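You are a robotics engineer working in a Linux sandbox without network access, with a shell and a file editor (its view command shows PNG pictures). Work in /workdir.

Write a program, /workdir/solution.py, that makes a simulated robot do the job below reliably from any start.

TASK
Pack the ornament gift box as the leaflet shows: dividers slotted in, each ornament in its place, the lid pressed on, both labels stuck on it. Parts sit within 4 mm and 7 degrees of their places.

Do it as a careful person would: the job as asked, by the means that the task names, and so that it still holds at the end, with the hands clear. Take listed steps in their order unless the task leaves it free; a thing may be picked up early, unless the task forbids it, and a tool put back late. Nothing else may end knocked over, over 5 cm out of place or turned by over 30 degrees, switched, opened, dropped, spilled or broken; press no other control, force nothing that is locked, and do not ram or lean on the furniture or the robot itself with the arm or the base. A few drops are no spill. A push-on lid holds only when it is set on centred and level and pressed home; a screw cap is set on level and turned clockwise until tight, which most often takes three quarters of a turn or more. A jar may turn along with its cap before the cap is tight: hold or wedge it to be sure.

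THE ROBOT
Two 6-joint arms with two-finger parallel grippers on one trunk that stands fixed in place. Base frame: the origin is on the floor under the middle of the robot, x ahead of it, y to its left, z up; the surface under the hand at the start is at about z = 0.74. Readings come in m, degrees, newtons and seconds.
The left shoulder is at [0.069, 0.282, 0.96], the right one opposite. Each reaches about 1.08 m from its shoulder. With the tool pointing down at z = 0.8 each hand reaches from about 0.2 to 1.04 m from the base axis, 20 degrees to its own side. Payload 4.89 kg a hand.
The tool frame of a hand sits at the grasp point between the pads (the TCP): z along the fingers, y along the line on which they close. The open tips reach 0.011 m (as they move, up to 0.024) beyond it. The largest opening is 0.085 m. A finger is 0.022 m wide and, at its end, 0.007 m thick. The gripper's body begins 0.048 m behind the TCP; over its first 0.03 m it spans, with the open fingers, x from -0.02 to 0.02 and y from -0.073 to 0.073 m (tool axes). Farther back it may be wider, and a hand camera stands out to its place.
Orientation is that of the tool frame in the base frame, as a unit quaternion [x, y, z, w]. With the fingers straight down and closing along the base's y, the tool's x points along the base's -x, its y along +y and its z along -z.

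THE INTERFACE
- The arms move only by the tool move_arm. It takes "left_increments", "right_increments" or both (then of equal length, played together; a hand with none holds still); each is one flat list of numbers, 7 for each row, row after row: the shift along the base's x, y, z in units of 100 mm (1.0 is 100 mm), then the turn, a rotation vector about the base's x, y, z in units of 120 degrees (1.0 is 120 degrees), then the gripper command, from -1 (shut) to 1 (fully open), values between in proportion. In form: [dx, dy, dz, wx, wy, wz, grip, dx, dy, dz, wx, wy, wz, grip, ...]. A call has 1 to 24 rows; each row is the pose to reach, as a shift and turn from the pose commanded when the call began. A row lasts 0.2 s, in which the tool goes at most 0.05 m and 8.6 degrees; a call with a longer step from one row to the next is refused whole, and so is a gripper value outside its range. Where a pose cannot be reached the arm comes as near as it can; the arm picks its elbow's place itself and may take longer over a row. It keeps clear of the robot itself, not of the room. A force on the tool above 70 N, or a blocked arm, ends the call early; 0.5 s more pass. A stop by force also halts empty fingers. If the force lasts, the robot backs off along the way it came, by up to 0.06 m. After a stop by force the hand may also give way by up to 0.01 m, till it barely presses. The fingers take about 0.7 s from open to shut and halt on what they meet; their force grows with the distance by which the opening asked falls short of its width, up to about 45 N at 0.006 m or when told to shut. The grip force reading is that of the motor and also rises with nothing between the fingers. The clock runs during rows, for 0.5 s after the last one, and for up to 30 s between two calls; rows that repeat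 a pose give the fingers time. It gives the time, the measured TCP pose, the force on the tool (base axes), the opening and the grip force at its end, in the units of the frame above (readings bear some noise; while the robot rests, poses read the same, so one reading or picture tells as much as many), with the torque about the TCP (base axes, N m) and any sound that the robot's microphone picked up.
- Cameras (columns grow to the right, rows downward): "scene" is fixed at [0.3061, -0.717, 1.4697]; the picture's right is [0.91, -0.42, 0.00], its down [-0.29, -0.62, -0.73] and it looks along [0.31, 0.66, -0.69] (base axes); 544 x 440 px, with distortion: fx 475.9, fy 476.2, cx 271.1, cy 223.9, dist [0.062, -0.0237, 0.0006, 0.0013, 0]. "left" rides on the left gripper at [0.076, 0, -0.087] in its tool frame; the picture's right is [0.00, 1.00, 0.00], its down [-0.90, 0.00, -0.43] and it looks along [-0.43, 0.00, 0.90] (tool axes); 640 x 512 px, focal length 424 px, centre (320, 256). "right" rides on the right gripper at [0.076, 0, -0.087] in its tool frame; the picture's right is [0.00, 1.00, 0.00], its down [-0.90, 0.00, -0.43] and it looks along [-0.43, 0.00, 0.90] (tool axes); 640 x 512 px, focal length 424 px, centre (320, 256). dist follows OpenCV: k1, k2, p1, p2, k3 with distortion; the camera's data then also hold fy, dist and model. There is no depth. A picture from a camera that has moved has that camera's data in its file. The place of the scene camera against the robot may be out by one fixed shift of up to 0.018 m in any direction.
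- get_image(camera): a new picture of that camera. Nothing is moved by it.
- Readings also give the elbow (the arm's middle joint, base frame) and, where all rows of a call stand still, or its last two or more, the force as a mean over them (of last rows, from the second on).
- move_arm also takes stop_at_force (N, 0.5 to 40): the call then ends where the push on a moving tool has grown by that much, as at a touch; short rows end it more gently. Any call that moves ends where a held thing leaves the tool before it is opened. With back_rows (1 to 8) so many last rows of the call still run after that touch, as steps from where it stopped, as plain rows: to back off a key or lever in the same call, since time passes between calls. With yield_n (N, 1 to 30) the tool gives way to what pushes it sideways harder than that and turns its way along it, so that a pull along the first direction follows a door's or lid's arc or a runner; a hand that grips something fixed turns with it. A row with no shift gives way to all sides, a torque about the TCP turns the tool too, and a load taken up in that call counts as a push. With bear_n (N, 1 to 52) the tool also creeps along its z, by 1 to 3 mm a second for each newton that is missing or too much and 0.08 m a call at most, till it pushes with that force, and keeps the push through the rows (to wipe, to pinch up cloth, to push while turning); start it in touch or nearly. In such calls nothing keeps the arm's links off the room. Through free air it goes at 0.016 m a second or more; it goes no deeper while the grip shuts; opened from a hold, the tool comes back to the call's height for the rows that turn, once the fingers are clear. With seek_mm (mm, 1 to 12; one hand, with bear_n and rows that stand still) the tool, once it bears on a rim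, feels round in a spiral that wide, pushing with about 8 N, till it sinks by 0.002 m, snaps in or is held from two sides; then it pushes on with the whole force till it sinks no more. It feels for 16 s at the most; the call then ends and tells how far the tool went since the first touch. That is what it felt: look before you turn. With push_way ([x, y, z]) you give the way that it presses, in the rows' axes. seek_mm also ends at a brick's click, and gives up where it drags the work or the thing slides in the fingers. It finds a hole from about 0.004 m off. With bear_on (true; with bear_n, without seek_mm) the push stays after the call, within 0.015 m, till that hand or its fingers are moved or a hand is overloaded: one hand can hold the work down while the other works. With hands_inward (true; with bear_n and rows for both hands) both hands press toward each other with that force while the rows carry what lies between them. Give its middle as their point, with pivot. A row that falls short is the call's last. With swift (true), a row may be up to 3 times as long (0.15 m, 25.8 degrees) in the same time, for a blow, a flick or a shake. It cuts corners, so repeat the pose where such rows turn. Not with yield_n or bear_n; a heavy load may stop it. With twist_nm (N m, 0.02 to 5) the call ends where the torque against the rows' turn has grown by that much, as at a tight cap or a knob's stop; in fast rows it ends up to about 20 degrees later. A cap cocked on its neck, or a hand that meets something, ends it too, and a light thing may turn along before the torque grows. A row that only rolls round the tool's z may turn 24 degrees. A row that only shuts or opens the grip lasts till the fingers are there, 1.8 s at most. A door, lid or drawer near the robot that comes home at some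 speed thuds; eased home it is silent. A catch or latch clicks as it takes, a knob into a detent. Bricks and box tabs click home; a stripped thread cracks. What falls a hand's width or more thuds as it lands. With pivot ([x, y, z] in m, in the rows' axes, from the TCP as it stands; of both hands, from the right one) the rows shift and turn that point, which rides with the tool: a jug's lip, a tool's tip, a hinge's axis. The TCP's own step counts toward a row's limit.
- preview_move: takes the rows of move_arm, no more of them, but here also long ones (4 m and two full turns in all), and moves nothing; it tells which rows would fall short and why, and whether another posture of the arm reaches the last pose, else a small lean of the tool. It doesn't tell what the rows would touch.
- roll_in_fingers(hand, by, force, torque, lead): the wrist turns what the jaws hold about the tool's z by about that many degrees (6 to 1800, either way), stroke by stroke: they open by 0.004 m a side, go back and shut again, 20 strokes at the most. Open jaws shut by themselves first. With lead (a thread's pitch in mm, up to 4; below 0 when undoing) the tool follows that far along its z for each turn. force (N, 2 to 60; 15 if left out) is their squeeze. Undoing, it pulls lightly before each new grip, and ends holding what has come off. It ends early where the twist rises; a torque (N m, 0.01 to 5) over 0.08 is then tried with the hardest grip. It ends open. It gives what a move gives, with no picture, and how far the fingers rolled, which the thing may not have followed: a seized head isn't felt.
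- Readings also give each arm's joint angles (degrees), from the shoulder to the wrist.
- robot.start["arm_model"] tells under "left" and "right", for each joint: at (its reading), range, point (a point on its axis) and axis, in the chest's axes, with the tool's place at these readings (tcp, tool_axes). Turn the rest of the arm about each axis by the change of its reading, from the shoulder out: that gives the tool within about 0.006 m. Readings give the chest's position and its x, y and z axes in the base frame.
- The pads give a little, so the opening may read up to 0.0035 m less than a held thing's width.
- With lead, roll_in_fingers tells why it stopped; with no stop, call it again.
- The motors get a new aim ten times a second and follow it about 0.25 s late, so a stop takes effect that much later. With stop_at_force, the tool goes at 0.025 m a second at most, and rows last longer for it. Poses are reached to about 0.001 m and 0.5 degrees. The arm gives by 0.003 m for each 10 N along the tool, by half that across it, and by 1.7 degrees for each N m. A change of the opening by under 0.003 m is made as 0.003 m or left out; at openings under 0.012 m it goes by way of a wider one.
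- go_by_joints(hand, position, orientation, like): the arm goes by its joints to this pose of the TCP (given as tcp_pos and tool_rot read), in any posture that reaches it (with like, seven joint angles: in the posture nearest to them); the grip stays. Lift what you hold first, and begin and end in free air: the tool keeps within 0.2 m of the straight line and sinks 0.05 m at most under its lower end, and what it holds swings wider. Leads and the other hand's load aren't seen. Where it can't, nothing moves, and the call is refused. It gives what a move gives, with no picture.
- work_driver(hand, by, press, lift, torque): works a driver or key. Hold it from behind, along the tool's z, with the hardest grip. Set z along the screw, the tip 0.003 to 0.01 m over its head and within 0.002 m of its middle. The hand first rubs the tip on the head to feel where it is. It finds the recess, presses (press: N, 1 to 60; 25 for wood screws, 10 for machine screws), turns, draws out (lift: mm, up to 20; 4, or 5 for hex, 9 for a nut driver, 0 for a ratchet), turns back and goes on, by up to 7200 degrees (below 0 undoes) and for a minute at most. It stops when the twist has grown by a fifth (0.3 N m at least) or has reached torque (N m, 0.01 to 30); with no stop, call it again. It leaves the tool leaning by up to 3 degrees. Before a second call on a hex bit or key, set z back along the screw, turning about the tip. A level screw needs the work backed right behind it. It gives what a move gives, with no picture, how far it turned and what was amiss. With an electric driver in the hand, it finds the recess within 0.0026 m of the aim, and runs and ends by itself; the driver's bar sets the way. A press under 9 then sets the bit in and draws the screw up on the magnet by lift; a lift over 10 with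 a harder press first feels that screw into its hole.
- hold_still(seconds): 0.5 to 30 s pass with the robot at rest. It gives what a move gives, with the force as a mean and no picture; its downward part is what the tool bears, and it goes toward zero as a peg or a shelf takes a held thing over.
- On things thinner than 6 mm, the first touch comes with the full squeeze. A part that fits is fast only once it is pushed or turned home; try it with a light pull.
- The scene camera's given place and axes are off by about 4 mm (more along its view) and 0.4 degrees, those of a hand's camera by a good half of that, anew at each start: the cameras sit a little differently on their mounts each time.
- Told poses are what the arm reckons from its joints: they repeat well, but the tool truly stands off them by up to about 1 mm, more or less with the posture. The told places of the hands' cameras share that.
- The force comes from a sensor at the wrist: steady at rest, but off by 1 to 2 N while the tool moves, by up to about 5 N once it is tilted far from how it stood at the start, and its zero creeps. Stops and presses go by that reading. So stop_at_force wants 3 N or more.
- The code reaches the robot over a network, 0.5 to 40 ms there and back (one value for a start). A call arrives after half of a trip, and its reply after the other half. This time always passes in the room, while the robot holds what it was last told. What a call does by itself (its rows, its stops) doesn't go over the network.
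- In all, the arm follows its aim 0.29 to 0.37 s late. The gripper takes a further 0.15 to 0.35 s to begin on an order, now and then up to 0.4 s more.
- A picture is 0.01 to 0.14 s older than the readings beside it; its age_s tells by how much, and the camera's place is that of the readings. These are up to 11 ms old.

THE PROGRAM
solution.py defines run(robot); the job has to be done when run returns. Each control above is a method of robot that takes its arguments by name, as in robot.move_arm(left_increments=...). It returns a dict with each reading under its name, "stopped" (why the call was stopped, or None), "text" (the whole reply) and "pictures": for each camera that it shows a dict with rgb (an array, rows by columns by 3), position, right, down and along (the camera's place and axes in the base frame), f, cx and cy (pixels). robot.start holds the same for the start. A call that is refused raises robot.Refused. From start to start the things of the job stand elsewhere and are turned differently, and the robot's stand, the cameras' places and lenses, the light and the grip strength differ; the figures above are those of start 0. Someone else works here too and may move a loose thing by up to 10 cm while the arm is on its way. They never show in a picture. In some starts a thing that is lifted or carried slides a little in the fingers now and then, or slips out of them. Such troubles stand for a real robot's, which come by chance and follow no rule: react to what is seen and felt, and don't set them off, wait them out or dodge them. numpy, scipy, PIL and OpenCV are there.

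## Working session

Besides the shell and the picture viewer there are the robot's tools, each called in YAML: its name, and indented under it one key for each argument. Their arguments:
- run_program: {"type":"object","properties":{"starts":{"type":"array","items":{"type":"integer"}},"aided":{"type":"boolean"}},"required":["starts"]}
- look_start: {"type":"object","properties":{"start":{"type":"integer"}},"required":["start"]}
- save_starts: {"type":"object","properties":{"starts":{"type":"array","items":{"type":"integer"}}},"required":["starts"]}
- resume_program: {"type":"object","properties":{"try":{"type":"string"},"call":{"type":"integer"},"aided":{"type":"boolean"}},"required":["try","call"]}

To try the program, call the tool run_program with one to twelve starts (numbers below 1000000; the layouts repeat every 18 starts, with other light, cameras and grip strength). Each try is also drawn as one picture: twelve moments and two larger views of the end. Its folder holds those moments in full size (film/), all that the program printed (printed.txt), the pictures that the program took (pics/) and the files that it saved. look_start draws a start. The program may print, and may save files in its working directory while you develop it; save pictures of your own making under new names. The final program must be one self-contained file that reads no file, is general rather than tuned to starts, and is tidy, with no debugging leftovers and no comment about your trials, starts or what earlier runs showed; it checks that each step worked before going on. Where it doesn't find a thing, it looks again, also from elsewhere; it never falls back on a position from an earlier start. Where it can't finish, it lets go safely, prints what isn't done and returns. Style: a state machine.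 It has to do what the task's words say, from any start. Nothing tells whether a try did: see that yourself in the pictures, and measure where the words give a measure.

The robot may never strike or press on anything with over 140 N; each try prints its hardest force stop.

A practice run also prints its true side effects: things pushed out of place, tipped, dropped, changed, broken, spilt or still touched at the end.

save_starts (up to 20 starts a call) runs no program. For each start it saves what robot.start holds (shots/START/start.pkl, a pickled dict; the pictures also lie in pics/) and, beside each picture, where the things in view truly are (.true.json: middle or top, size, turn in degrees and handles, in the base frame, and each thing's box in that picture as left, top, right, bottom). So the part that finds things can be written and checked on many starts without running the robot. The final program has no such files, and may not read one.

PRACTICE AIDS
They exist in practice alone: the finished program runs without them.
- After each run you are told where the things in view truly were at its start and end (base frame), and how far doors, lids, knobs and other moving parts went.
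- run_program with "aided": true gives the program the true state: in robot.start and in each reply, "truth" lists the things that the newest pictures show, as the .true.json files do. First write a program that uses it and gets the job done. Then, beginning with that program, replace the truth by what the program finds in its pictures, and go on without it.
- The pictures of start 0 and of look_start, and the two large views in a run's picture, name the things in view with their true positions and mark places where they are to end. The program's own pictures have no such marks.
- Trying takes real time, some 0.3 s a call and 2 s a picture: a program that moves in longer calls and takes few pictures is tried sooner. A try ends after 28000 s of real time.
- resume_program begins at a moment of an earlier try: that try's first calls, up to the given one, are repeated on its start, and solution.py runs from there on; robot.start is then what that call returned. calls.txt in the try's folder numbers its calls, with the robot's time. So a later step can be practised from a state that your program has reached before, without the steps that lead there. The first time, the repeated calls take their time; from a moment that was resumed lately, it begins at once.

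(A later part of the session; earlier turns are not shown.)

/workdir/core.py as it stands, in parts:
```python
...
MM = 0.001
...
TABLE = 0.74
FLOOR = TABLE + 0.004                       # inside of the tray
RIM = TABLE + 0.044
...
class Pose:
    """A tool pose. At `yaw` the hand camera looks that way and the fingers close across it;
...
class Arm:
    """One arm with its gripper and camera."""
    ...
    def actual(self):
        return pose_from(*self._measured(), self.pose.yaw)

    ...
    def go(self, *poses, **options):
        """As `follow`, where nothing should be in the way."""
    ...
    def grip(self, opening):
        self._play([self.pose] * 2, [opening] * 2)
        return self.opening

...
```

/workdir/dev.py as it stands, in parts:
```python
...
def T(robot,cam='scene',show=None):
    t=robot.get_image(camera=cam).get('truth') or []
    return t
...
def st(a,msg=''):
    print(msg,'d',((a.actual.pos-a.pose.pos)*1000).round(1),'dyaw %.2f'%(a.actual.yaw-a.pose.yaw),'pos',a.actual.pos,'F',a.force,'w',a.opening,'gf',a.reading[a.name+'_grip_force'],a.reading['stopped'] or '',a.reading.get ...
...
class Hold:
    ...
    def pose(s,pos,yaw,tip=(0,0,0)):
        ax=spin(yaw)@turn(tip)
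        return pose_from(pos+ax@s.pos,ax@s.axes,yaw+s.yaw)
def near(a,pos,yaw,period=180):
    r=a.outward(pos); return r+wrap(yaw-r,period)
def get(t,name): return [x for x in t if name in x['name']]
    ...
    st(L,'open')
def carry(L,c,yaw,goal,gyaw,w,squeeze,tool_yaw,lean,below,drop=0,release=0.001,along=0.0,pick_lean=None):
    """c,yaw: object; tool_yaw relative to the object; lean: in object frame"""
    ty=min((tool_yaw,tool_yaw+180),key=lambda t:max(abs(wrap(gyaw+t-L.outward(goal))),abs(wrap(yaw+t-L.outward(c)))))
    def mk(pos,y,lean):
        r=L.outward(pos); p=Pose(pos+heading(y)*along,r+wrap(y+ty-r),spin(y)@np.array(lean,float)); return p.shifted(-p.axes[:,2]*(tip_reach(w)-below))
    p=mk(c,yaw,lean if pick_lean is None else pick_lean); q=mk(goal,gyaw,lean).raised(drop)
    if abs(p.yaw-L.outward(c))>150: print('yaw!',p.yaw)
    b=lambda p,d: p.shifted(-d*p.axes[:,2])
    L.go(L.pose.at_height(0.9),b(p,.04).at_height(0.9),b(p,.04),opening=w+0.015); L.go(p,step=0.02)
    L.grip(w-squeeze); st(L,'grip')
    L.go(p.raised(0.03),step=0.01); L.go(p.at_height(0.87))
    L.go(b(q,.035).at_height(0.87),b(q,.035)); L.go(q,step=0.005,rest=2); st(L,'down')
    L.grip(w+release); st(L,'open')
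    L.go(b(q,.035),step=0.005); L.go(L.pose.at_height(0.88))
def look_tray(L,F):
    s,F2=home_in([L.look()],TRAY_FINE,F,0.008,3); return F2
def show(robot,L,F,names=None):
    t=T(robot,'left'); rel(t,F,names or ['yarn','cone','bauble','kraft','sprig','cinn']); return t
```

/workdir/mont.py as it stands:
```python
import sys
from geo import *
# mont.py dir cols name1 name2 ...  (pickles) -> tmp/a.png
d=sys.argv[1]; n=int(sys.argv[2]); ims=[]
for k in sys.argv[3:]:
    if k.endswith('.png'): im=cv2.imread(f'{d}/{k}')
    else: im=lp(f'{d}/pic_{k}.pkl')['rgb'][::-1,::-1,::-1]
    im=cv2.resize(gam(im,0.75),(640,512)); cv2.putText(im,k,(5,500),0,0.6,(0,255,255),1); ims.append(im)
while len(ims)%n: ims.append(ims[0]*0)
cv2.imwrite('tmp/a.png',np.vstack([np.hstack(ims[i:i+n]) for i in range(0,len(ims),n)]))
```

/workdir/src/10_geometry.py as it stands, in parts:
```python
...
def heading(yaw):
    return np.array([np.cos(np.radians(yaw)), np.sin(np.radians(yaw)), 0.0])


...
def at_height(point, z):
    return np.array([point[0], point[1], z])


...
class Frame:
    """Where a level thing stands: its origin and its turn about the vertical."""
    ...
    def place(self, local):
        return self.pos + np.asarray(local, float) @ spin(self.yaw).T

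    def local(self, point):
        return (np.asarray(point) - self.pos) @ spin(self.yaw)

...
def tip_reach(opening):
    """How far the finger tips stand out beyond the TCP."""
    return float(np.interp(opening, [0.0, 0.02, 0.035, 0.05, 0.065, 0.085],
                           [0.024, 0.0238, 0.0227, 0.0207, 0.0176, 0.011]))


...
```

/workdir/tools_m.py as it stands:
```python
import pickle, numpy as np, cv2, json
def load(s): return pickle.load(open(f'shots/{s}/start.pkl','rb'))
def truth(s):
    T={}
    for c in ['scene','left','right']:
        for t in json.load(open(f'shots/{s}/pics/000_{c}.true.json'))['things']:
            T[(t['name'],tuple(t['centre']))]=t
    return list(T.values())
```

resume_program:
  try: "010_start0"
  call: 57
  aided: true

```text
start 0: the program crashed; ended at 134 s after 23 calls; force stops 0; side effects: none; picture: runs/015_start0/film.png
truly, at the start (base frame, m): large kraft tray middle [0.674, -0.017, 0.762], turned -93.0 degrees; long divider middle [0.795, -0.017, 0.764], turned -89.0 degrees; short divider middle [0.829, -0.016, 0.764], turned -89.0 degrees; short divider middle [0.863, -0.015, 0.764], turned -89.0 degrees; red bauble middle [0.613, 0.172, 0.764], turned 70.0 degrees; red bauble middle [0.479, 0.311, 0.76], turned 46.0 degrees; gold bauble middle [0.717, 0.26, 0.764], turned -2.0 degrees; gold bauble middle [0.827, 0.187, 0.764], turned -169.0 degrees; red yarn ball middle [0.83, 0.093, 0.756], turned 101.0 degrees; red yarn ball middle [0.407, 0.286, 0.756], turned -175.0 degrees; gilded pine cone middle [0.731, 0.325, 0.759], turned -180.0 degrees; gilded pine cone middle [0.732, 0.205, 0.759], turned 0.0 degrees; berry sprig middle [0.717, 0.413, 0.757], turned 57.0 degrees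; cinnamon bundle middle [0.845, 0.329, 0.756], turned -90.0 degrees; berry sprig middle [0.509, 0.053, 0.754], turned 179.0 degrees; cinnamon bundle middle [1.006, 0.342, 0.752], turned -86.0 degrees
truly, at the end (base frame, m): large kraft tray middle [0.677, -0.014, 0.762], turned -93.0 degrees; long divider middle [0.677, -0.014, 0.762], turned -93.0 degrees; short divider middle [0.674, -0.072, 0.762], turned 176.0 degrees; short divider middle [0.68, 0.043, 0.762], turned 177.0 degrees; red yarn ball middle [0.83, 0.093, 0.756], turned 101.0 degrees; red yarn ball middle [0.407, 0.286, 0.756], turned -175.0 degrees; gilded pine cone middle [0.7, -0.099, 0.759], turned -3.0 degrees; berry sprig middle [0.509, 0.053, 0.754], turned 179.0 degrees; cinnamon bundle middle [1.006, 0.342, 0.752], turned -86.0 degrees; striped price label middle [0.473, -0.164, 0.78], turned 19.0 degrees; plain caution label middle [0.494, -0.224, 0.78], turned 19.0 degrees; clear rosette lid middle [0.672, -0.35, 0.766], turned -94.0 degrees; divider block middle [0.827, -0.016, 0.747], turned -89.0 degrees; label dispenser middle [0.507, -0.186, 0.76], turned -71.0 degrees; gift box leaflet middle [0.992, -0.034, 0.873], turned -90.0 degrees; stock card middle [0.724, 0.265, 0.744], turned -90.0 degrees
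Frame(pos=array([ 0.678, -0.014,  0.784]), yaw=-93.0)
cal d [-0.  -0.6 -0.3] dyaw 0.07 pos [0.6907 0.0126 0.9737] F [ 0.2 -0.2  0.4] w 0.0853 gf 0.0  
cal d [-0.6 -0.1 -0.3] dyaw 0.07 pos [0.6901 0.0131 0.8437] F [-0.1 -0.5  0.2] w 0.0853 gf 0.0  
cal d [-0.2 -0.  -0.4] dyaw -0.25 pos [ 0.6566 -0.0352  0.8436] F [ 0.3 -0.5  0. ] w 0.0853 gf 0.1  
cal d [-0.4 -0.1 -0.1] dyaw -0.25 pos [ 0.6564 -0.0353  0.9739] F [ 0.1 -0.6 -0.2] w 0.0853 gf 0.1  
mount [ 1.6991  0.1402  2.3784  0.086   0.0526 -0.0099] Frame(pos=array([ 0.6787, -0.0145,  0.784 ]), yaw=np.float64(-93.07704090000342)) 0.2334268456818947 [np.float64(0.99), np.float64(0.99), np.float64(0.9), np.float64(1.0)]
grip d [ 0.1 -0.5 -0.1] dyaw -0.08 pos [0.7393 0.2085 0.7797] F [ 0.6  0.1 -0.4] w 0.0316 gf 25.2  
down d [ 0.2 -0.1  0. ] dyaw -0.13 pos [ 0.708  -0.096   0.7798] F [ 0.9  0.7 -0.2] w 0.0316 gf 24.8  
open d [ 0.2 -0.2  0. ] dyaw -0.13 pos [ 0.708  -0.0961  0.7798] F [ 0.7  0.3 -0.7] w 0.0325 gf 0.0  
   large kraft tray       -0.4   -1.7 z 0.762 yaw    0.1 tilt 0
   gilded pine cone       83.3   25.8 z 0.759 yaw   90.1 tilt 90
Traceback (most recent call last):
  File "solution.py", line 13, in run
    carry(L,np.array(x['centre']),x['yaw']-90,P(-83.7,-24.8,15),F.yaw+180,0.031,0.004,0,(0,0,0),0.001,drop=0.017,along=-0.004)
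    ~~~~~^^^^^^^^^^^^^^^^^^^^^^^^^^^^^^^^^^^^^^^^^^^^^^^^^^^^^^^^^^^^^^^^^^^^^^^^^^^^^^^^^^^^^^^^^^^^^^^^^^^^^^^^^^^^^^^^^^^^^
  File "/workdir/dev.py", line 92, in carry
    L.go(L.pose.at_height(0.9),b(p,.04).at_height(0.9),b(p,.04),opening=w+0.015); L.go(p,step=0.02)
    ~~~~^^^^^^^^^^^^^^^^^^^^^^^^^^^^^^^^^^^^^^^^^^^^^^^^^^^^^^^^^^^^^^^^^^^^^^^^
  File "/workdir/core.py", line 443, in go
    raise Trouble(f"the {self.name} arm fell short")
core.Trouble: the left arm fell short
```

```bash
cd /workdir && cat > solution.py <<'EOF'
import sys; sys.path.insert(0,'/workdir')
from dev import *
def run(robot):
    print(robot.start['text'])
EOF
tail -3 runs/015_start0/calls.txt
```

```text
78 132.9 s move_arm
79 132.9 s get_image
80 134.4 s move_arm
```

resume_program:
  try: "015_start0"
  call: 80

```text
start 0: the program ran to its end; ended at 134 s after 0 calls; force stops 0; side effects: none; picture: runs/016_start0/film.png
truly, at the start (base frame, m): large kraft tray middle [0.674, -0.017, 0.762], turned -93.0 degrees; long divider middle [0.795, -0.017, 0.764], turned -89.0 degrees; short divider middle [0.829, -0.016, 0.764], turned -89.0 degrees; short divider middle [0.863, -0.015, 0.764], turned -89.0 degrees; red bauble middle [0.613, 0.172, 0.764], turned 70.0 degrees; red bauble middle [0.479, 0.311, 0.76], turned 46.0 degrees; gold bauble middle [0.717, 0.26, 0.764], turned -2.0 degrees; gold bauble middle [0.827, 0.187, 0.764], turned -169.0 degrees; red yarn ball middle [0.83, 0.093, 0.756], turned 101.0 degrees; red yarn ball middle [0.407, 0.286, 0.756], turned -175.0 degrees; gilded pine cone middle [0.731, 0.325, 0.759], turned -180.0 degrees; gilded pine cone middle [0.732, 0.205, 0.759], turned 0.0 degrees; berry sprig middle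 [0.717, 0.413, 0.757], turned 57.0 degrees; cinnamon bundle middle [0.845, 0.329, 0.756], turned -90.0 degrees; berry sprig middle [0.509, 0.053, 0.754], turned 179.0 degrees; cinnamon bundle middle [1.006, 0.342, 0.752], turned -86.0 degrees
truly, at the end (base frame, m): large kraft tray middle [0.677, -0.014, 0.762], turned -93.0 degrees; long divider middle [0.677, -0.014, 0.762], turned -93.0 degrees; short divider middle [0.674, -0.072, 0.762], turned 176.0 degrees; short divider middle [0.68, 0.043, 0.762], turned 177.0 degrees; red bauble middle [0.613, 0.172, 0.764], turned 70.0 degrees; red bauble middle [0.479, 0.311, 0.76], turned 46.0 degrees; gold bauble middle [0.717, 0.26, 0.764], turned -2.0 degrees; gold bauble middle [0.827, 0.187, 0.764], turned -169.0 degrees; red yarn ball middle [0.83, 0.093, 0.756], turned 101.0 degrees; red yarn ball middle [0.407, 0.286, 0.756], turned -175.0 degrees; gilded pine cone middle [0.732, 0.325, 0.759], turned -180.0 degrees; gilded pine cone middle [0.7, -0.099, 0.759], turned -3.0 degrees; berry sprig middle [0.717, 0.413, 0.757], turned 57.0 degrees; cinnamon bundle middle [0.846, 0.329, 0.756], turned -90.0 degrees; berry sprig middle [0.509, 0.053, 0.754], turned 179.0 degrees; cinnamon bundle middle [1.006, 0.342, 0.752], turned -86.0 degrees
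time: 134.4
left_tcp_pos: [0.7176, -0.0958, 0.8894]
left_tool_rot: [0.716, 0.679, -0.112, -0.118]
left_ft_force: [1.1, 0.1, -0.5]
left_wrist_torque: [-0.01, 0.17, -0.01]
left_gripper_width: 0.0464
left_grip_force: 0.1
left_joint angles: [26.7, 76.2, 0.0, 1.1, 60.0, 82.6, -67.5]
left_elbow: [0.425, 0.228, 1.0619]
left hand out of reach, approached as far as the arm can: row 1 (row 1: joint 3 at its end (1 is at the shoulder); short by 0.01 m and 0.0 degrees)
right_tcp_pos: [0.4998, -0.3, 1.0497]
right_tool_rot: [0.003, 1.0, -0.001, 0.001]
right_ft_force: [-0.2, -1.1, 0.2]
right_wrist_torque: [0.16, -0.03, 0.0]
right_gripper_width: 0.0853
right_grip_force: 0.0
right_joint angles: [-1.8, -6.2, 0.0, 109.6, 103.5, 90.1, -1.5]
right_elbow: [0.014, -0.4121, 1.3831]
left joints allow a turn about the tool's z of: [100.0, -240.0]
chest position: [0.0, -0.0001, 0.96]
chest axes: [[1.0, 0.0, 0.0], [0.0, 1.0, 0.0], [0.0, 0.0, 1.0]]
```

```bash
cd /workdir && python3 - <<'EOF'
s=open('dev.py').read()
s=s.replace("L.go(b(q,.035),step=0.005); L.go(L.pose.at_height(0.88))","L.go(b(q,.035),step=0.005); L.go(Pose(at_height(q.pos,0.88),q.yaw))")
s=s.replace("L.go(b(q,.035).at_height(0.87),b(q,.035))","L.go(q.at_height(0.86),b(q,.035))")
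open('dev.py','w').write(s)
EOF
cat > solution.py <<'EOF'
import sys; sys.path.insert(0,'/workdir')
from dev import *
def run(robot):
    L,R=Arm(robot,'left'),Arm(robot,'right')
    L.go(Pose(np.array([0.68,-0.08,0.88]),L.pose.yaw),opening=0.05)
    F=Frame(np.array([0.6775,-0.0143,RIM]),-93.1)
    t0=pickle.load(open('/workdir/tmp/t0.pkl','rb'))
    P=lambda x,y,h: at_height(F.place([x*MM,y*MM,0]),FLOOR+h*MM)
    x=get(t0,'cone')[0]
    carry(L,np.array(x['centre']),x['yaw']-90,P(-83.7,-24.8,15),F.yaw+180,0.031,0.004,0,(0,0,0),0.001,drop=0.0215,along=-0.004)
    show(robot,L,F)
    x=get(t0,'yarn')[1]
    carry(L,np.array(x['centre']),F.yaw,P(-84,26.5,16),F.yaw,0.033,0.005,0,(0,-19,0),0.001)
    show(robot,L,F)
    for x,(a,b) in ((get(t0,'red bauble')[0],(84,60.7)),(get(t0,'red bauble')[1],(-84,-60.7)),(get(t0,'gold')[0],(-84,60.7))):
        y=F.yaw+(0 if a>0 else 180)
        carry(L,np.array(x['centre'])-[0,0,0.0025],y,P(a,b,17.5),y,0.035,0.003,0,(0,0,0),0.002,drop=0.0255,release=0.002)
        show(robot,L,F)
EOF
```

```text
(no output)
```

resume_program:
  try: "015_start0"
  call: 80
  aided: true

```text
start 0: the program ran to its end; ended at 232 s after 56 calls; force stops 0; side effects: none; picture: runs/017_start0/film.png
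truly, at the start (base frame, m): large kraft tray middle [0.674, -0.017, 0.762], turned -93.0 degrees; long divider middle [0.795, -0.017, 0.764], turned -89.0 degrees; short divider middle [0.829, -0.016, 0.764], turned -89.0 degrees; short divider middle [0.863, -0.015, 0.764], turned -89.0 degrees; red bauble middle [0.613, 0.172, 0.764], turned 70.0 degrees; red bauble middle [0.479, 0.311, 0.76], turned 46.0 degrees; gold bauble middle [0.717, 0.26, 0.764], turned -2.0 degrees; gold bauble middle [0.827, 0.187, 0.764], turned -169.0 degrees; red yarn ball middle [0.83, 0.093, 0.756], turned 101.0 degrees; red yarn ball middle [0.407, 0.286, 0.756], turned -175.0 degrees; gilded pine cone middle [0.731, 0.325, 0.759], turned -180.0 degrees; gilded pine cone middle [0.732, 0.205, 0.759], turned 0.0 degrees; berry sprig middle [0.717, 0.413, 0.757], turned 57.0 degrees; cinnamon bundle middle [0.845, 0.329, 0.756], turned -90.0 degrees; berry sprig middle [0.509, 0.053, 0.754], turned 179.0 degrees; cinnamon bundle middle [1.006, 0.342, 0.752], turned -86.0 degrees
truly, at the end (base frame, m): large kraft tray middle [0.678, -0.014, 0.762], turned -93.0 degrees; long divider middle [0.677, -0.014, 0.762], turned -93.0 degrees; short divider middle [0.674, -0.071, 0.762], turned 176.0 degrees; short divider middle [0.681, 0.043, 0.762], turned 177.0 degrees; red bauble middle [0.733, -0.101, 0.764], turned 70.0 degrees; red bauble middle [0.622, 0.073, 0.764], turned 46.0 degrees; gold bauble middle [0.743, 0.067, 0.764], turned -2.0 degrees; red yarn ball middle [0.83, 0.093, 0.756], turned 101.0 degrees; red yarn ball middle [0.708, 0.069, 0.76], turned -175.0 degrees; gilded pine cone middle [0.658, 0.072, 0.76], turned 178.0 degrees; gilded pine cone middle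 [0.701, -0.099, 0.76], turned -3.0 degrees; berry sprig middle [0.509, 0.053, 0.754], turned 179.0 degrees; cinnamon bundle middle [1.006, 0.342, 0.752], turned -86.0 degrees; striped price label middle [0.473, -0.164, 0.78], turned 19.0 degrees; plain caution label middle [0.494, -0.224, 0.78], turned 19.0 degrees; clear rosette lid middle [0.672, -0.35, 0.766], turned -94.0 degrees
   83.3   28.0 z 0.760 yaw   90.1 tilt 90
grip d [0.2 0.5 0.4] dyaw 0.06 pos [0.4143 0.2861 0.7771] F [0.8 0.6 0.7] w 0.0287 gf 3.0  
down d [-0.   0.2  0.6] dyaw 0.06 pos [0.7156 0.068  0.7813] F [1.1 0.  1.2] w 0.0287 gf 3.2  
open d [-0.   0.2  0.6] dyaw 0.06 pos [0.7156 0.068  0.7813] F [1.  0.5 0. ] w 0.0345 gf 0.1  
   large kraft tray       -0.3   -0.5 z 0.762 yaw    0.1 tilt 0
   red yarn ball         -84.8   26.0 z 0.760 yaw  -81.9 tilt 16
   gilded pine cone      -85.1  -24.1 z 0.760 yaw  -88.9 tilt 90
   gilded pine cone       83.4   27.0 z 0.760 yaw   90.1 tilt 90
grip d [ 0.4 -0.1 -0.3] dyaw 0.10 pos [0.6134 0.1719 0.7819] F [-0.1 -0.3  0.1] w 0.0348 gf 17.6  
down d [ 0.5 -0.2  0.1] dyaw 0.10 pos [ 0.7341 -0.1017  0.8078] F [-0.3 -0.3  0.7] w 0.0348 gf 17.4  
open d [ 0.5 -0.2  0.1] dyaw 0.10 pos [ 0.7341 -0.1017  0.8078] F [ 0.  -0.6  0.4] w 0.0368 gf 0.0  
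   large kraft tray       -0.3    0.5 z 0.762 yaw    0.1 tilt 0
   red bauble             83.6   60.1 z 0.764 yaw  163.1 tilt 3
   red yarn ball         -84.8   26.0 z 0.760 yaw  -81.9 tilt 16
   gilded pine cone       83.3   28.0 z 0.760 yaw   90.1 tilt 90
grip d [ 0.4  0.1 -0. ] dyaw 0.10 pos [0.4794 0.3111 0.7782] F [ 0.1 -0.4  0.5] w 0.0348 gf 17.6  
down d [0.6 0.1 0.1] dyaw 0.10 pos [0.622  0.073  0.8078] F [-0.1 -0.2  1.3] w 0.0348 gf 17.4  
open d [0.6 0.1 0.1] dyaw 0.10 pos [0.622  0.073  0.8078] F [ 0.2 -0.8  0.9] w 0.0368 gf 0.1  
   large kraft tray       -0.3    0.5 z 0.762 yaw    0.1 tilt 0
   red bauble            -84.2  -60.1 z 0.764 yaw  139.1 tilt 0
   red yarn ball         -84.8   26.0 z 0.760 yaw  -81.9 tilt 16
   gilded pine cone      -85.1  -24.1 z 0.760 yaw  -88.9 tilt 90
   gilded pine cone       83.3   28.0 z 0.760 yaw   90.1 tilt 90
grip d [0.3 0.  0.2] dyaw 0.10 pos [0.7173 0.26   0.7824] F [ 0.  -0.7  0.6] w 0.0348 gf 17.0  
down d [ 0.2  0.2 -0.2] dyaw 0.10 pos [0.7429 0.0665 0.8075] F [ 0.1 -0.3 -0.1] w 0.0348 gf 17.3  
open d [ 0.2  0.2 -0.2] dyaw 0.10 pos [0.7429 0.0665 0.8075] F [ 0.1 -0.4  0.7] w 0.0368 gf 0.1  
   large kraft tray       -0.3    0.5 z 0.762 yaw    0.1 tilt 0
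   red bauble             83.6   60.1 z 0.764 yaw  163.1 tilt 3
   red bauble            -84.2  -60.1 z 0.764 yaw  139.1 tilt 0
   gold bauble           -84.7   61.0 z 0.764 yaw   91.1 tilt 1
   red yarn ball         -84.8   26.0 z 0.760 yaw  -81.9 tilt 16
   gilded pine cone      -85.1  -24.1 z 0.760 yaw  -88.9 tilt 90
   gilded pine cone       83.3   28.0 z 0.760 yaw   90.1 tilt 90
```

```bash
cd /workdir && head -9 runs/017*/printed.txt; python3 mont.py runs/017_start0/pics 2 $(cd runs/017_start0/pics; ls *left.png | tail -4)
```

```text
grip d [ 0.1 -0.2  0.4] dyaw 0.00 pos [0.7311 0.3208 0.7814] F [ 0.2 -0.8  0.6] w 0.0296 gf 16.8  
down d [ 0.3 -0.   0.1] dyaw -0.14 pos [0.6573 0.0666 0.8026] F [-0.4 -0.5  0.4] w 0.0296 gf 16.7  
open d [0.4 0.1 0.2] dyaw -0.14 pos [0.6574 0.0667 0.8027] F [-0.6 -0.5  0. ] w 0.0316 gf 0.0  
   large kraft tray       -0.3    0.5 z 0.762 yaw   -0.9 tilt 0
   gilded pine cone      -84.2  -23.1 z 0.759 yaw  -88.9 tilt 90
   gilded pine cone       83.3   28.0 z 0.760 yaw   90.1 tilt 90
grip d [0.2 0.5 0.4] dyaw 0.06 pos [0.4143 0.2861 0.7771] F [0.8 0.6 0.7] w 0.0287 gf 3.0  
down d [-0.   0.2  0.6] dyaw 0.06 pos [0.7156 0.068  0.7813] F [1.1 0.  1.2] w 0.0287 gf 3.2  
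open d [-0.   0.2  0.6] dyaw 0.06 pos [0.7156 0.068  0.7813] F [1.  0.5 0. ] w 0.0345 gf 0.1  
```

View /workdir/tmp/a.png

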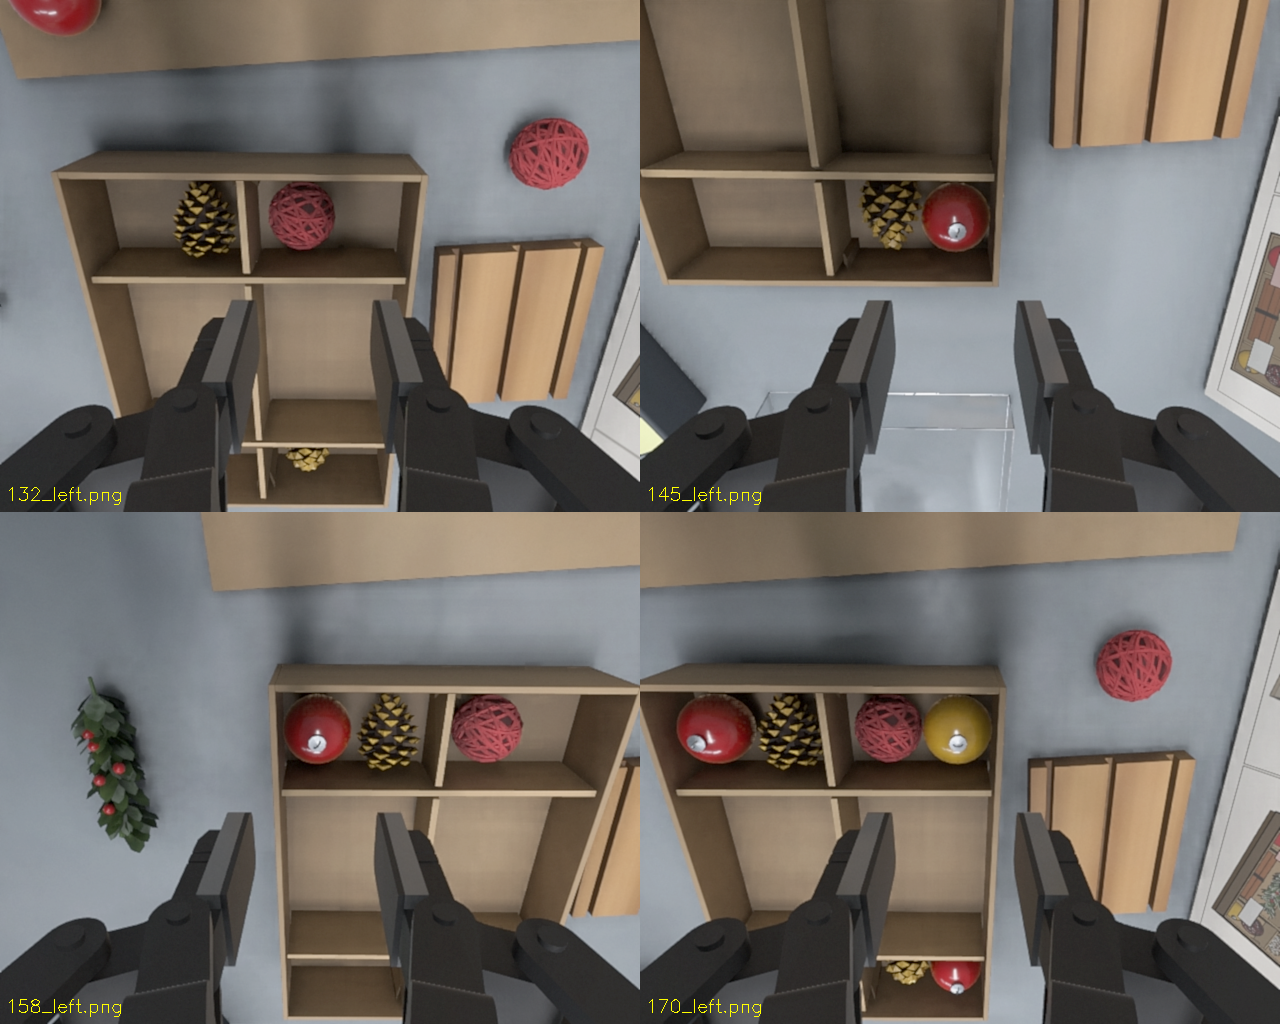

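```bash
cd /workdir
python3 t_orn.py sprig 0.065 10; cp tmp/a.png tmp/b.png; python3 t_orn.py cinn 0.065 5; python3 -c "
import cv2,numpy as np
cv2.imwrite('tmp/a.png',np.vstack([cv2.imread('tmp/b.png'),cv2.imread('tmp/a.png')]))
from tools_m import *
for s in range(18):
    print(s,[(x['name'][:4]+x['name'][-3:],x['tilt']) for x in truth(s) if 'yarn' not in x['name'] and x['tilt'] not in (0,90)])
"
```

```text
0 [('berrrig', 4)]
1 []
2 [('red ble', 131)]
3 [('berrrig', 4), ('cinndle', 4), ('berrrig', 5)]
4 [('berrrig', 4)]
5 []
6 []
7 []
8 [('cinndle', 4)]
9 [('goldble', 129)]
10 [('berrrig', 4)]
11 []
12 []
13 [('cinndle', 3)]
14 [('cinndle', 4), ('berrrig', 3)]
15 [('berrrig', 6)]
16 [('cinndle', 5)]
17 [('red ble', 130), ('goldble', 28)]
```

View /workdir/tmp/a.png

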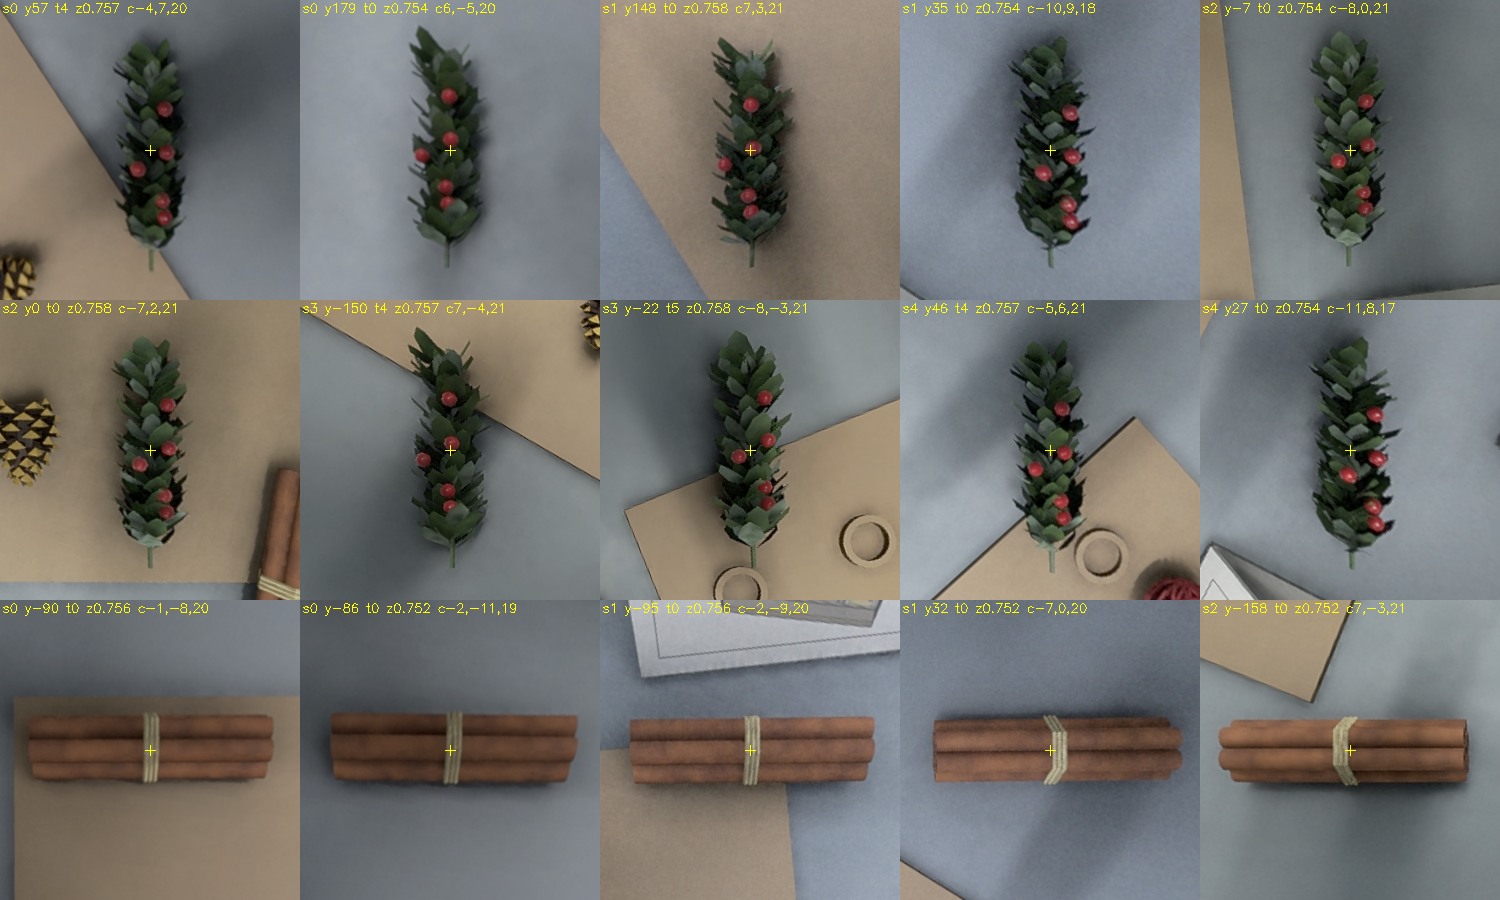

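```bash
cd /workdir && tail -1 runs/017_start0/calls.txt; cat > solution.py <<'EOF'
import sys; sys.path.insert(0,'/workdir')
from dev import *
def run(robot):
    L,R=Arm(robot,'left'),Arm(robot,'right')
    L.asked=0.05
    F=Frame(np.array([0.6778,-0.0143,RIM]),-93.1)
    t0=pickle.load(open('/workdir/tmp/t0.pkl','rb'))
    P=lambda x,y,h: at_height(F.place([x*MM,y*MM,0]),FLOOR+h*MM)
    x=get(t0,'yarn')[0]
    carry(L,np.array(x['centre']),F.yaw+180-40,P(84,-26.0,16),F.yaw+180,0.033,0.005,0,(0,-19,0),0.001)
    x=get(t0,'gold')[1]
    carry(L,np.array(x['centre'])-[0,0,0.0025],F.yaw,P(84,-60.7,17.5),F.yaw,0.035,0.003,0,(0,0,0),0.002,drop=0.0255,release=0.002)
    show(robot,L,F)
    x=get(t0,'cinn')[0]
    carry(L,np.array(x['centre']),x['yaw'],P(0,60.4,12),F.yaw,0.028,0.003,0,(0,0,0),0.002,drop=0.031,release=0.003)
    show(robot,L,F,['cinn'])
    x=get(t0,'sprig')[0]
    carry(L,np.array(x['centre']),x['yaw']-90,P(0,21.7,14),F.yaw,0.028,0.004,0,(0,0,0),0.002,drop=0.025,release=0.005)
    show(robot,L,F,['cinn','sprig'])
    x=get(t0,'sprig')[1]
    carry(L,np.array(x['centre']),x['yaw']-90,P(0,-21.7,14),F.yaw+180,0.028,0.004,0,(0,0,0),0.002,drop=0.025,release=0.005)
    show(robot,L,F,['cinn','sprig'])
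EOF
```

```text
136 231.8 s get_image
```

resume_program:
  try: "017_start0"
  call: 136
  aided: true

```text
start 0: the program ran to its end; ended at 329 s after 54 calls; force stops 0; side effects: none; picture: runs/018_start0/film.png
truly, at the start (base frame, m): large kraft tray middle [0.674, -0.017, 0.762], turned -93.0 degrees; long divider middle [0.795, -0.017, 0.764], turned -89.0 degrees; short divider middle [0.829, -0.016, 0.764], turned -89.0 degrees; short divider middle [0.863, -0.015, 0.764], turned -89.0 degrees; red bauble middle [0.613, 0.172, 0.764], turned 70.0 degrees; red bauble middle [0.479, 0.311, 0.76], turned 46.0 degrees; gold bauble middle [0.717, 0.26, 0.764], turned -2.0 degrees; gold bauble middle [0.827, 0.187, 0.764], turned -169.0 degrees; red yarn ball middle [0.83, 0.093, 0.756], turned 101.0 degrees; red yarn ball middle [0.407, 0.286, 0.756], turned -175.0 degrees; gilded pine cone middle [0.731, 0.325, 0.759], turned -180.0 degrees; gilded pine cone middle [0.732, 0.205, 0.759], turned 0.0 degrees; berry sprig middle [0.717, 0.413, 0.757], turned 57.0 degrees; cinnamon bundle middle [0.845, 0.329, 0.756], turned -90.0 degrees; berry sprig middle [0.509, 0.053, 0.754], turned 179.0 degrees; cinnamon bundle middle [1.006, 0.342, 0.752], turned -86.0 degrees
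truly, at the end (base frame, m): large kraft tray middle [0.678, -0.015, 0.762], turned -93.0 degrees; long divider middle [0.678, -0.015, 0.762], turned -93.0 degrees; short divider middle [0.675, -0.072, 0.762], turned 177.0 degrees; short divider middle [0.681, 0.042, 0.762], turned 177.0 degrees; red bauble middle [0.734, -0.101, 0.764], turned 71.0 degrees; red bauble middle [0.622, 0.073, 0.764], turned 46.0 degrees; gold bauble middle [0.743, 0.067, 0.764], turned -2.0 degrees; gold bauble middle [0.613, -0.094, 0.764], turned -169.0 degrees; red yarn ball middle [0.654, -0.105, 0.761], turned 156.0 degrees; red yarn ball middle [0.709, 0.068, 0.76], turned -175.0 degrees; gilded pine cone middle [0.658, 0.07, 0.76], turned 178.0 degrees; gilded pine cone middle [0.701, -0.099, 0.76], turned -3.0 degrees; berry sprig middle [0.696, -0.015, 0.758], turned -3.0 degrees; cinnamon bundle middle [0.733, -0.018, 0.756], turned -93.0 degrees; berry sprig middle [0.661, -0.013, 0.758], turned 177.0 degrees; cinnamon bundle middle [1.006, 0.342, 0.752], turned -86.0 degrees
grip d [-0.2  0.2  1. ] dyaw -0.21 pos [0.8246 0.0981 0.7777] F [-0.6 -1.2  3.1] w 0.0287 gf 3.3  
down d [ 0.2 -0.4  0.5] dyaw -0.19 pos [ 0.6404 -0.0968  0.7812] F [-1.3 -1.9  1.6] w 0.0293 gf 4.6  
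open d [ 0.  -0.3  0. ] dyaw -0.19 pos [ 0.6402 -0.0967  0.7807] F [-1.  -1.2  0.2] w 0.0339 gf 0.0  
grip d [ 0.2 -0.2  0.1] dyaw 0.02 pos [0.8272 0.1868 0.7823] F [ 0.8 -0.8  0.5] w 0.0348 gf 17.2  
down d [ 0.2 -0.4  0.4] dyaw 0.02 pos [ 0.6128 -0.0953  0.8081] F [ 0.1 -1.   0.6] w 0.0348 gf 17.7  
open d [0.6 0.5 0.7] dyaw 0.02 pos [ 0.6132 -0.0944  0.8084] F [ 0.2 -1.   0.4] w 0.0368 gf 0.1  
   large kraft tray        0.7    0.2 z 0.762 yaw    0.1 tilt 0
   red bauble             83.5   60.8 z 0.764 yaw  164.1 tilt 1
   gold bauble            83.1  -60.4 z 0.764 yaw  -75.9 tilt 1
   red yarn ball          91.9  -18.9 z 0.761 yaw -110.9 tilt 153
   red yarn ball         -83.9   26.7 z 0.760 yaw  -81.9 tilt 16
   gilded pine cone       83.3   27.7 z 0.760 yaw   90.1 tilt 90
grip d [0.  0.  0.2] dyaw 0.08 pos [0.845  0.329  0.7774] F [-0.3 -0.6  0.5] w 0.0281 gf 17.0  
down d [ 0.3 -0.   0.5] dyaw 0.18 pos [ 0.7384 -0.0176  0.8087] F [ 0.2 -1.   0.1] w 0.0281 gf 16.7  
open d [ 0.3 -0.   0.6] dyaw 0.18 pos [ 0.7384 -0.0176  0.8088] F [ 0.3 -0.7  0.5] w 0.0313 gf 0.1  
   cinnamon bundle         0.7   55.3 z 0.756 yaw    0.1 tilt 60
grip d [0.4 0.4 0.1] dyaw 0.12 pos [0.7174 0.4134 0.7783] F [ 0.  -0.6  0.6] w 0.0264 gf 18.1  
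down d [-0.1  0.2 -0.5] dyaw 0.10 pos [ 0.6994 -0.0153  0.8037] F [ 0.3 -0.5  0.4] w 0.0264 gf 8.1  
open d [-0.2  0.2 -0.4] dyaw 0.10 pos [ 0.6993 -0.0153  0.8038] F [ 0.3 -0.7  0.1] w 0.0325 gf 0.0  
   berry sprig            -0.2   17.2 z 0.758 yaw   90.1 tilt 0
   cinnamon bundle         0.7   55.3 z 0.756 yaw    0.1 tilt 60
grip d [0.4 0.1 0.5] dyaw -0.21 pos [0.5094 0.0531 0.7757] F [ 0.4 -1.   1.6] w 0.0264 gf 8.6  
down d [-0.  -0.1 -0.2] dyaw 0.10 pos [ 0.6561 -0.0132  0.804 ] F [ 0.2 -0.3  0. ] w 0.0264 gf 8.7  
open d [-0.  -0.2 -0.1] dyaw 0.10 pos [ 0.6561 -0.0133  0.8041] F [ 0.2 -0.4  0.6] w 0.0336 gf 0.0  
   berry sprig            -0.3   18.2 z 0.758 yaw   90.1 tilt 0
   cinnamon bundle         0.7   55.3 z 0.756 yaw    0.1 tilt 60
   berry sprig            -0.4  -16.8 z 0.758 yaw  -89.9 tilt 0
```

```bash
cd /workdir && python3 mont.py runs/018_start0/pics 2 $(cd runs/018_start0/pics; ls *left.png | tail -4)
```

```text
(no output)
```

View /workdir/tmp/a.png

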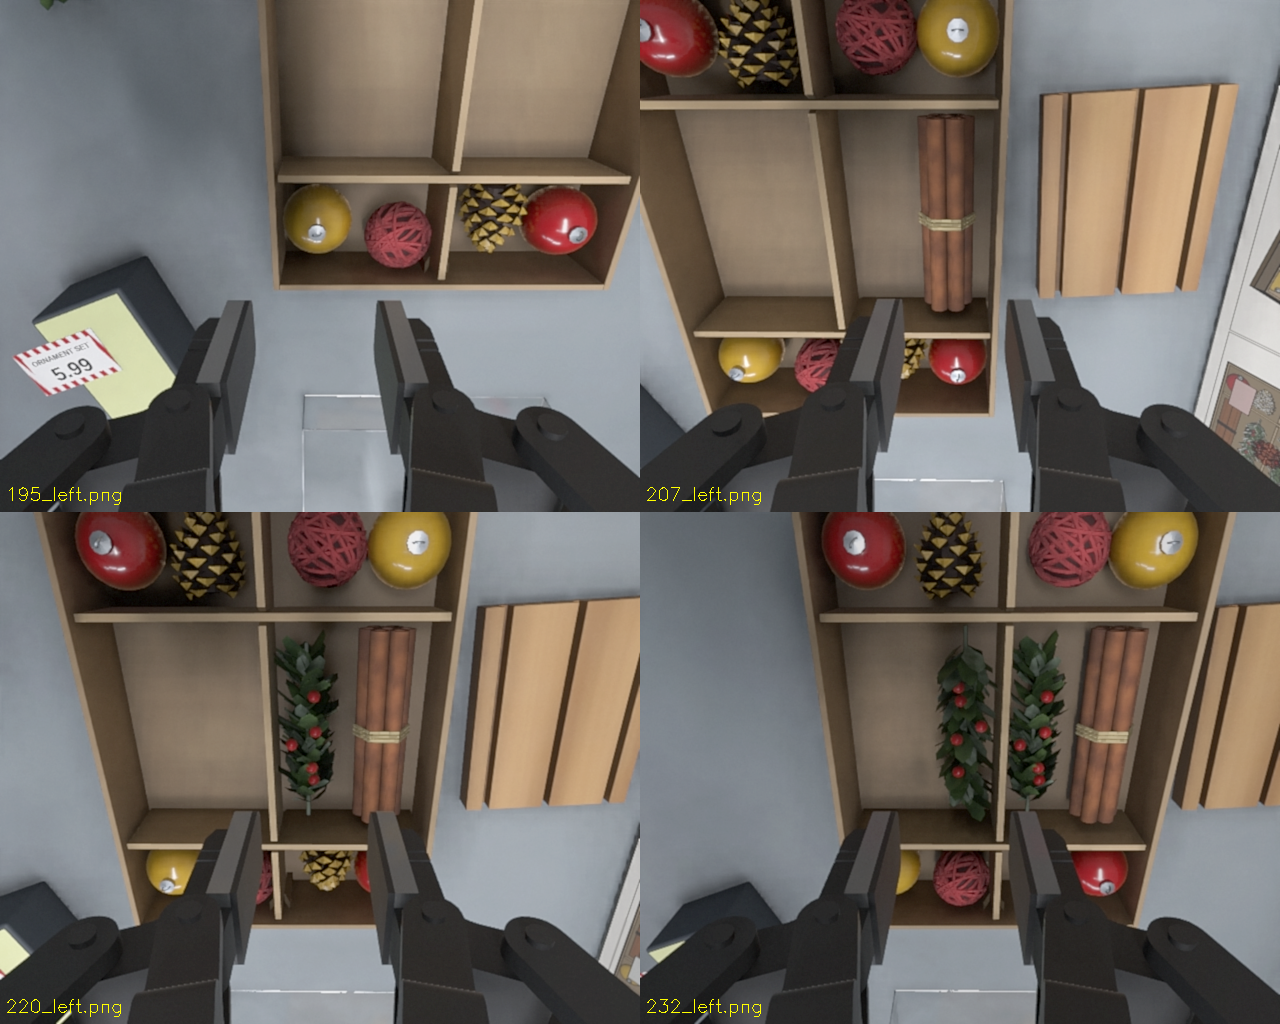

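```bash
cd /workdir && python3 - <<'EOF'
s=open('dev.py').read()
s=s.replace("along=0.0,pick_lean=None):","along=0.0,pick_lean=None,spy=None):")
s=s.replace("""st(L,'down')
    L.grip(w+release); st(L,'open')""","""st(L,'down')
    if spy: spy()
    L.grip(w+release); st(L,'open')
    if spy: spy()""")
open('dev.py','w').write(s)
EOF
cat > solution.py <<'EOF'
import sys; sys.path.insert(0,'/workdir')
from dev import *
import dev
def run(robot):
    L,R=Arm(robot,'left'),Arm(robot,'right')
    L.asked=0.05
    dev.st=lambda a,m:print(m,a.opening,a.reading['left_grip_force']) if m!='open' else None
    F=Frame(np.array([0.6778,-0.0143,RIM]),-93.1)
    t0=pickle.load(open('/workdir/tmp/t0.pkl','rb'))
    P=lambda x,y,h: at_height(F.place([x*MM,y*MM,0]),FLOOR+h*MM)
    x=get(t0,'cinn')[0]
    for drop,below,rel_ in ((0.031,0.002,0.003),(0.031,0.002,0.001),(0.035,0.006,0.001),(0.0,0.004,0.002)):
        carry(L,np.array(x['centre']),x['yaw'],P(0,40,12),F.yaw,0.028,0.003,0,(0,0,0),below,drop=drop,release=rel_,spy=lambda:show(robot,L,F,['cinn']))
        x=[x for x in get(T(robot,'left'),'cinn') if abs(F.local(x['centre'])[0])<0.06][0]
    x=get(t0,'sprig')[1]
    for drop,below,rel_ in ((0.025,0.002,0.005),(0.025,0.002,0.0),(0.029,0.006,0.0),(0.0,0.004,0.002)):
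        carry(L,np.array(x['centre']),x['yaw']-90,P(0,-40,14),F.yaw+180,0.028,0.004,0,(0,0,0),below,drop=drop,release=rel_,spy=lambda:show(robot,L,F,['sprig']))
        x=[x for x in get(T(robot,'left'),'sprig') if abs(F.local(x['centre'])[0])<0.06][0]
EOF
```

```text
(no output)
```

resume_program:
  try: "017_start0"
  call: 136
  aided: true

```text
start 0: the program crashed; ended at 346 s after 83 calls; force stops 0; side effects: none; picture: runs/019_start0/film.png
truly, at the start (base frame, m): large kraft tray middle [0.674, -0.017, 0.762], turned -93.0 degrees; long divider middle [0.795, -0.017, 0.764], turned -89.0 degrees; short divider middle [0.829, -0.016, 0.764], turned -89.0 degrees; short divider middle [0.863, -0.015, 0.764], turned -89.0 degrees; red bauble middle [0.613, 0.172, 0.764], turned 70.0 degrees; red bauble middle [0.479, 0.311, 0.76], turned 46.0 degrees; gold bauble middle [0.717, 0.26, 0.764], turned -2.0 degrees; gold bauble middle [0.827, 0.187, 0.764], turned -169.0 degrees; red yarn ball middle [0.83, 0.093, 0.756], turned 101.0 degrees; red yarn ball middle [0.407, 0.286, 0.756], turned -175.0 degrees; gilded pine cone middle [0.731, 0.325, 0.759], turned -180.0 degrees; gilded pine cone middle [0.732, 0.205, 0.759], turned 0.0 degrees; berry sprig middle [0.717, 0.413, 0.757], turned 57.0 degrees; cinnamon bundle middle [0.845, 0.329, 0.756], turned -90.0 degrees; berry sprig middle [0.509, 0.053, 0.754], turned 179.0 degrees; cinnamon bundle middle [1.006, 0.342, 0.752], turned -86.0 degrees
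truly, at the end (base frame, m): large kraft tray middle [0.677, -0.015, 0.762], turned -93.0 degrees; long divider middle [0.676, -0.015, 0.762], turned -93.0 degrees; short divider middle [0.673, -0.072, 0.762], turned 176.0 degrees; short divider middle [0.68, 0.042, 0.762], turned 177.0 degrees; red bauble middle [0.732, -0.102, 0.764], turned 70.0 degrees; red bauble middle [0.621, 0.073, 0.764], turned 46.0 degrees; gold bauble middle [0.743, 0.066, 0.764], turned -2.0 degrees; red yarn ball middle [0.83, 0.093, 0.756], turned 101.0 degrees; red yarn ball middle [0.708, 0.068, 0.76], turned -175.0 degrees; gilded pine cone middle [0.657, 0.07, 0.76], turned 177.0 degrees; gilded pine cone middle [0.699, -0.1, 0.76], turned -3.0 degrees; cinnamon bundle middle [0.718, -0.016, 0.756], turned -93.0 degrees; berry sprig middle [0.642, -0.01, 0.758], turned 174.0 degrees; cinnamon bundle middle [1.006, 0.342, 0.752], turned -86.0 degrees; striped price label middle [0.473, -0.164, 0.78], turned 19.0 degrees; plain caution label middle [0.494, -0.224, 0.78], turned 19.0 degrees
grip 0.0284 16.6
down 0.0284 16.1
   cinnamon bundle         0.5   40.3 z 0.788 yaw    0.1 tilt 0
   cinnamon bundle        -0.6   43.2 z 0.756 yaw   -0.9 tilt 0
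grip 0.0284 17.0
down 0.0281 17.2
   cinnamon bundle         0.5   40.3 z 0.787 yaw    0.1 tilt 0
   cinnamon bundle         0.8   34.3 z 0.756 yaw    0.1 tilt 60
grip 0.0281 17.7
down 0.0281 17.9
   cinnamon bundle        -0.5   40.2 z 0.792 yaw    0.1 tilt 59
   cinnamon bundle         0.6   39.3 z 0.756 yaw   -0.9 tilt 60
grip 0.0281 17.5
down 0.0281 16.6
   cinnamon bundle        -0.4   39.2 z 0.756 yaw    0.1 tilt 60
   cinnamon bundle        -0.5   40.2 z 0.756 yaw    0.1 tilt 60
grip 0.0264 8.1
down 0.0264 8.1
   berry sprig            -0.1  -39.9 z 0.783 yaw  -89.9 tilt 0
   berry sprig            -1.2  -38.9 z 0.758 yaw  -91.9 tilt 0
grip 0.0264 8.6
down 0.0264 8.8
   berry sprig            -0.1  -39.9 z 0.783 yaw  -90.9 tilt 0
   berry sprig            -1.3  -37.9 z 0.758 yaw  -89.9 tilt 0
grip 0.0255 11.1
Traceback (most recent call last):
  File "solution.py", line 17, in run
    carry(L,np.array(x['centre']),x['yaw']-90,P(0,-40,14),F.yaw+180,0.028,0.004,0,(0,0,0),below,drop=drop,release=rel_,spy=lambda:show(robot,L,F,['sprig']))
    ~~~~~^^^^^^^^^^^^^^^^^^^^^^^^^^^^^^^^^^^^^^^^^^^^^^^^^^^^^^^^^^^^^^^^^^^^^^^^^^^^^^^^^^^^^^^^^^^^^^^^^^^^^^^^^^^^^^^^^^^^^^^^^^^^^^^^^^^^^^^^^^^^^^^^^^^
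  File "/workdir/dev.py", line 94, in carry
    L.go(p.raised(0.03),step=0.01); L.go(p.at_height(0.87))
                                    ~~~~^^^^^^^^^^^^^^^^^^^
  File "/workdir/core.py", line 440, in go
    raise Trouble(f"the {self.name} arm stopped: {stopped}")
core.Trouble: the left arm stopped: stopped in row 3 (left hand): the held thing left the tool; the commanded pose is now the measured one
```

```bash
cd /workdir && cat > solution.py <<'EOF'
import sys; sys.path.insert(0,'/workdir')
from dev import *
def run(robot):
    L,R=Arm(robot,'left'),Arm(robot,'right')
    R.go(Pose(np.array([0.5,-0.35,1.05]),0))
    t0=pickle.load(open('/workdir/tmp/t0.pkl','rb'))
    def probe(name,c,yaw,base,hs,w0):
        out=[]
        yaw=near(L,c,yaw)
        L.go(L.pose.at_height(0.88),Pose(at_height(c,0.88),yaw),opening=0.045)
        for h in hs:
            L.go(Pose(at_height(c,base+h*MM+tip_reach(0.028)),yaw),opening=0.045,step=0.02)
            o=w0
            while o>0.008:
                L.grip(o)
                if L.reading['left_grip_force']>(1.5 if 'yarn' in name else 4): break
                o-=0.003
            out.append((h,round(L.opening*1000,1),L.reading['left_grip_force'],round((L.actual.pos[2]-L.pose.pos[2])*1000,1)))
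            w0=min(w0,L.opening+0.001)
            L.grip(0.045)
        print(name,out)
    x=get(t0,'sprig')[1]; c=np.array(x['centre']); a=heading(x['yaw']-90)
    probe('sprig',c,x['yaw']-90,TABLE,(3,8,12,15,17,19,21,23,25,27),0.03)
    for s in (-0.055,-0.04,0.04,0.055): probe('sprig %s'%s,c+a*s,x['yaw']-90,TABLE,(8,),0.03)
    x=get(t0,'cone')[1]; c=np.array(x['centre']); a=heading(x['yaw']-90)
    probe('cone',c,x['yaw']-90,0.744,(5,14,17,20,23,26),0.033)
    for s in (-0.026,-0.02,0.015,0.022): probe('cone %s'%s,c+a*s,x['yaw']-90,0.744,(8,),0.033)
    x=get(t0,'yarn')[1]; c=np.array(x['centre'])
    probe('yarn',c,0,TABLE,(5,14,18,21,24,27),0.036)
    x=get(t0,'cinn')[0]; c=np.array(x['centre'])
    probe('cinn',c,x['yaw'],0.744,(5,11,14,17,20),0.03)
    L.go(L.pose.at_height(0.9))
EOF
```

```text
(no output)
```

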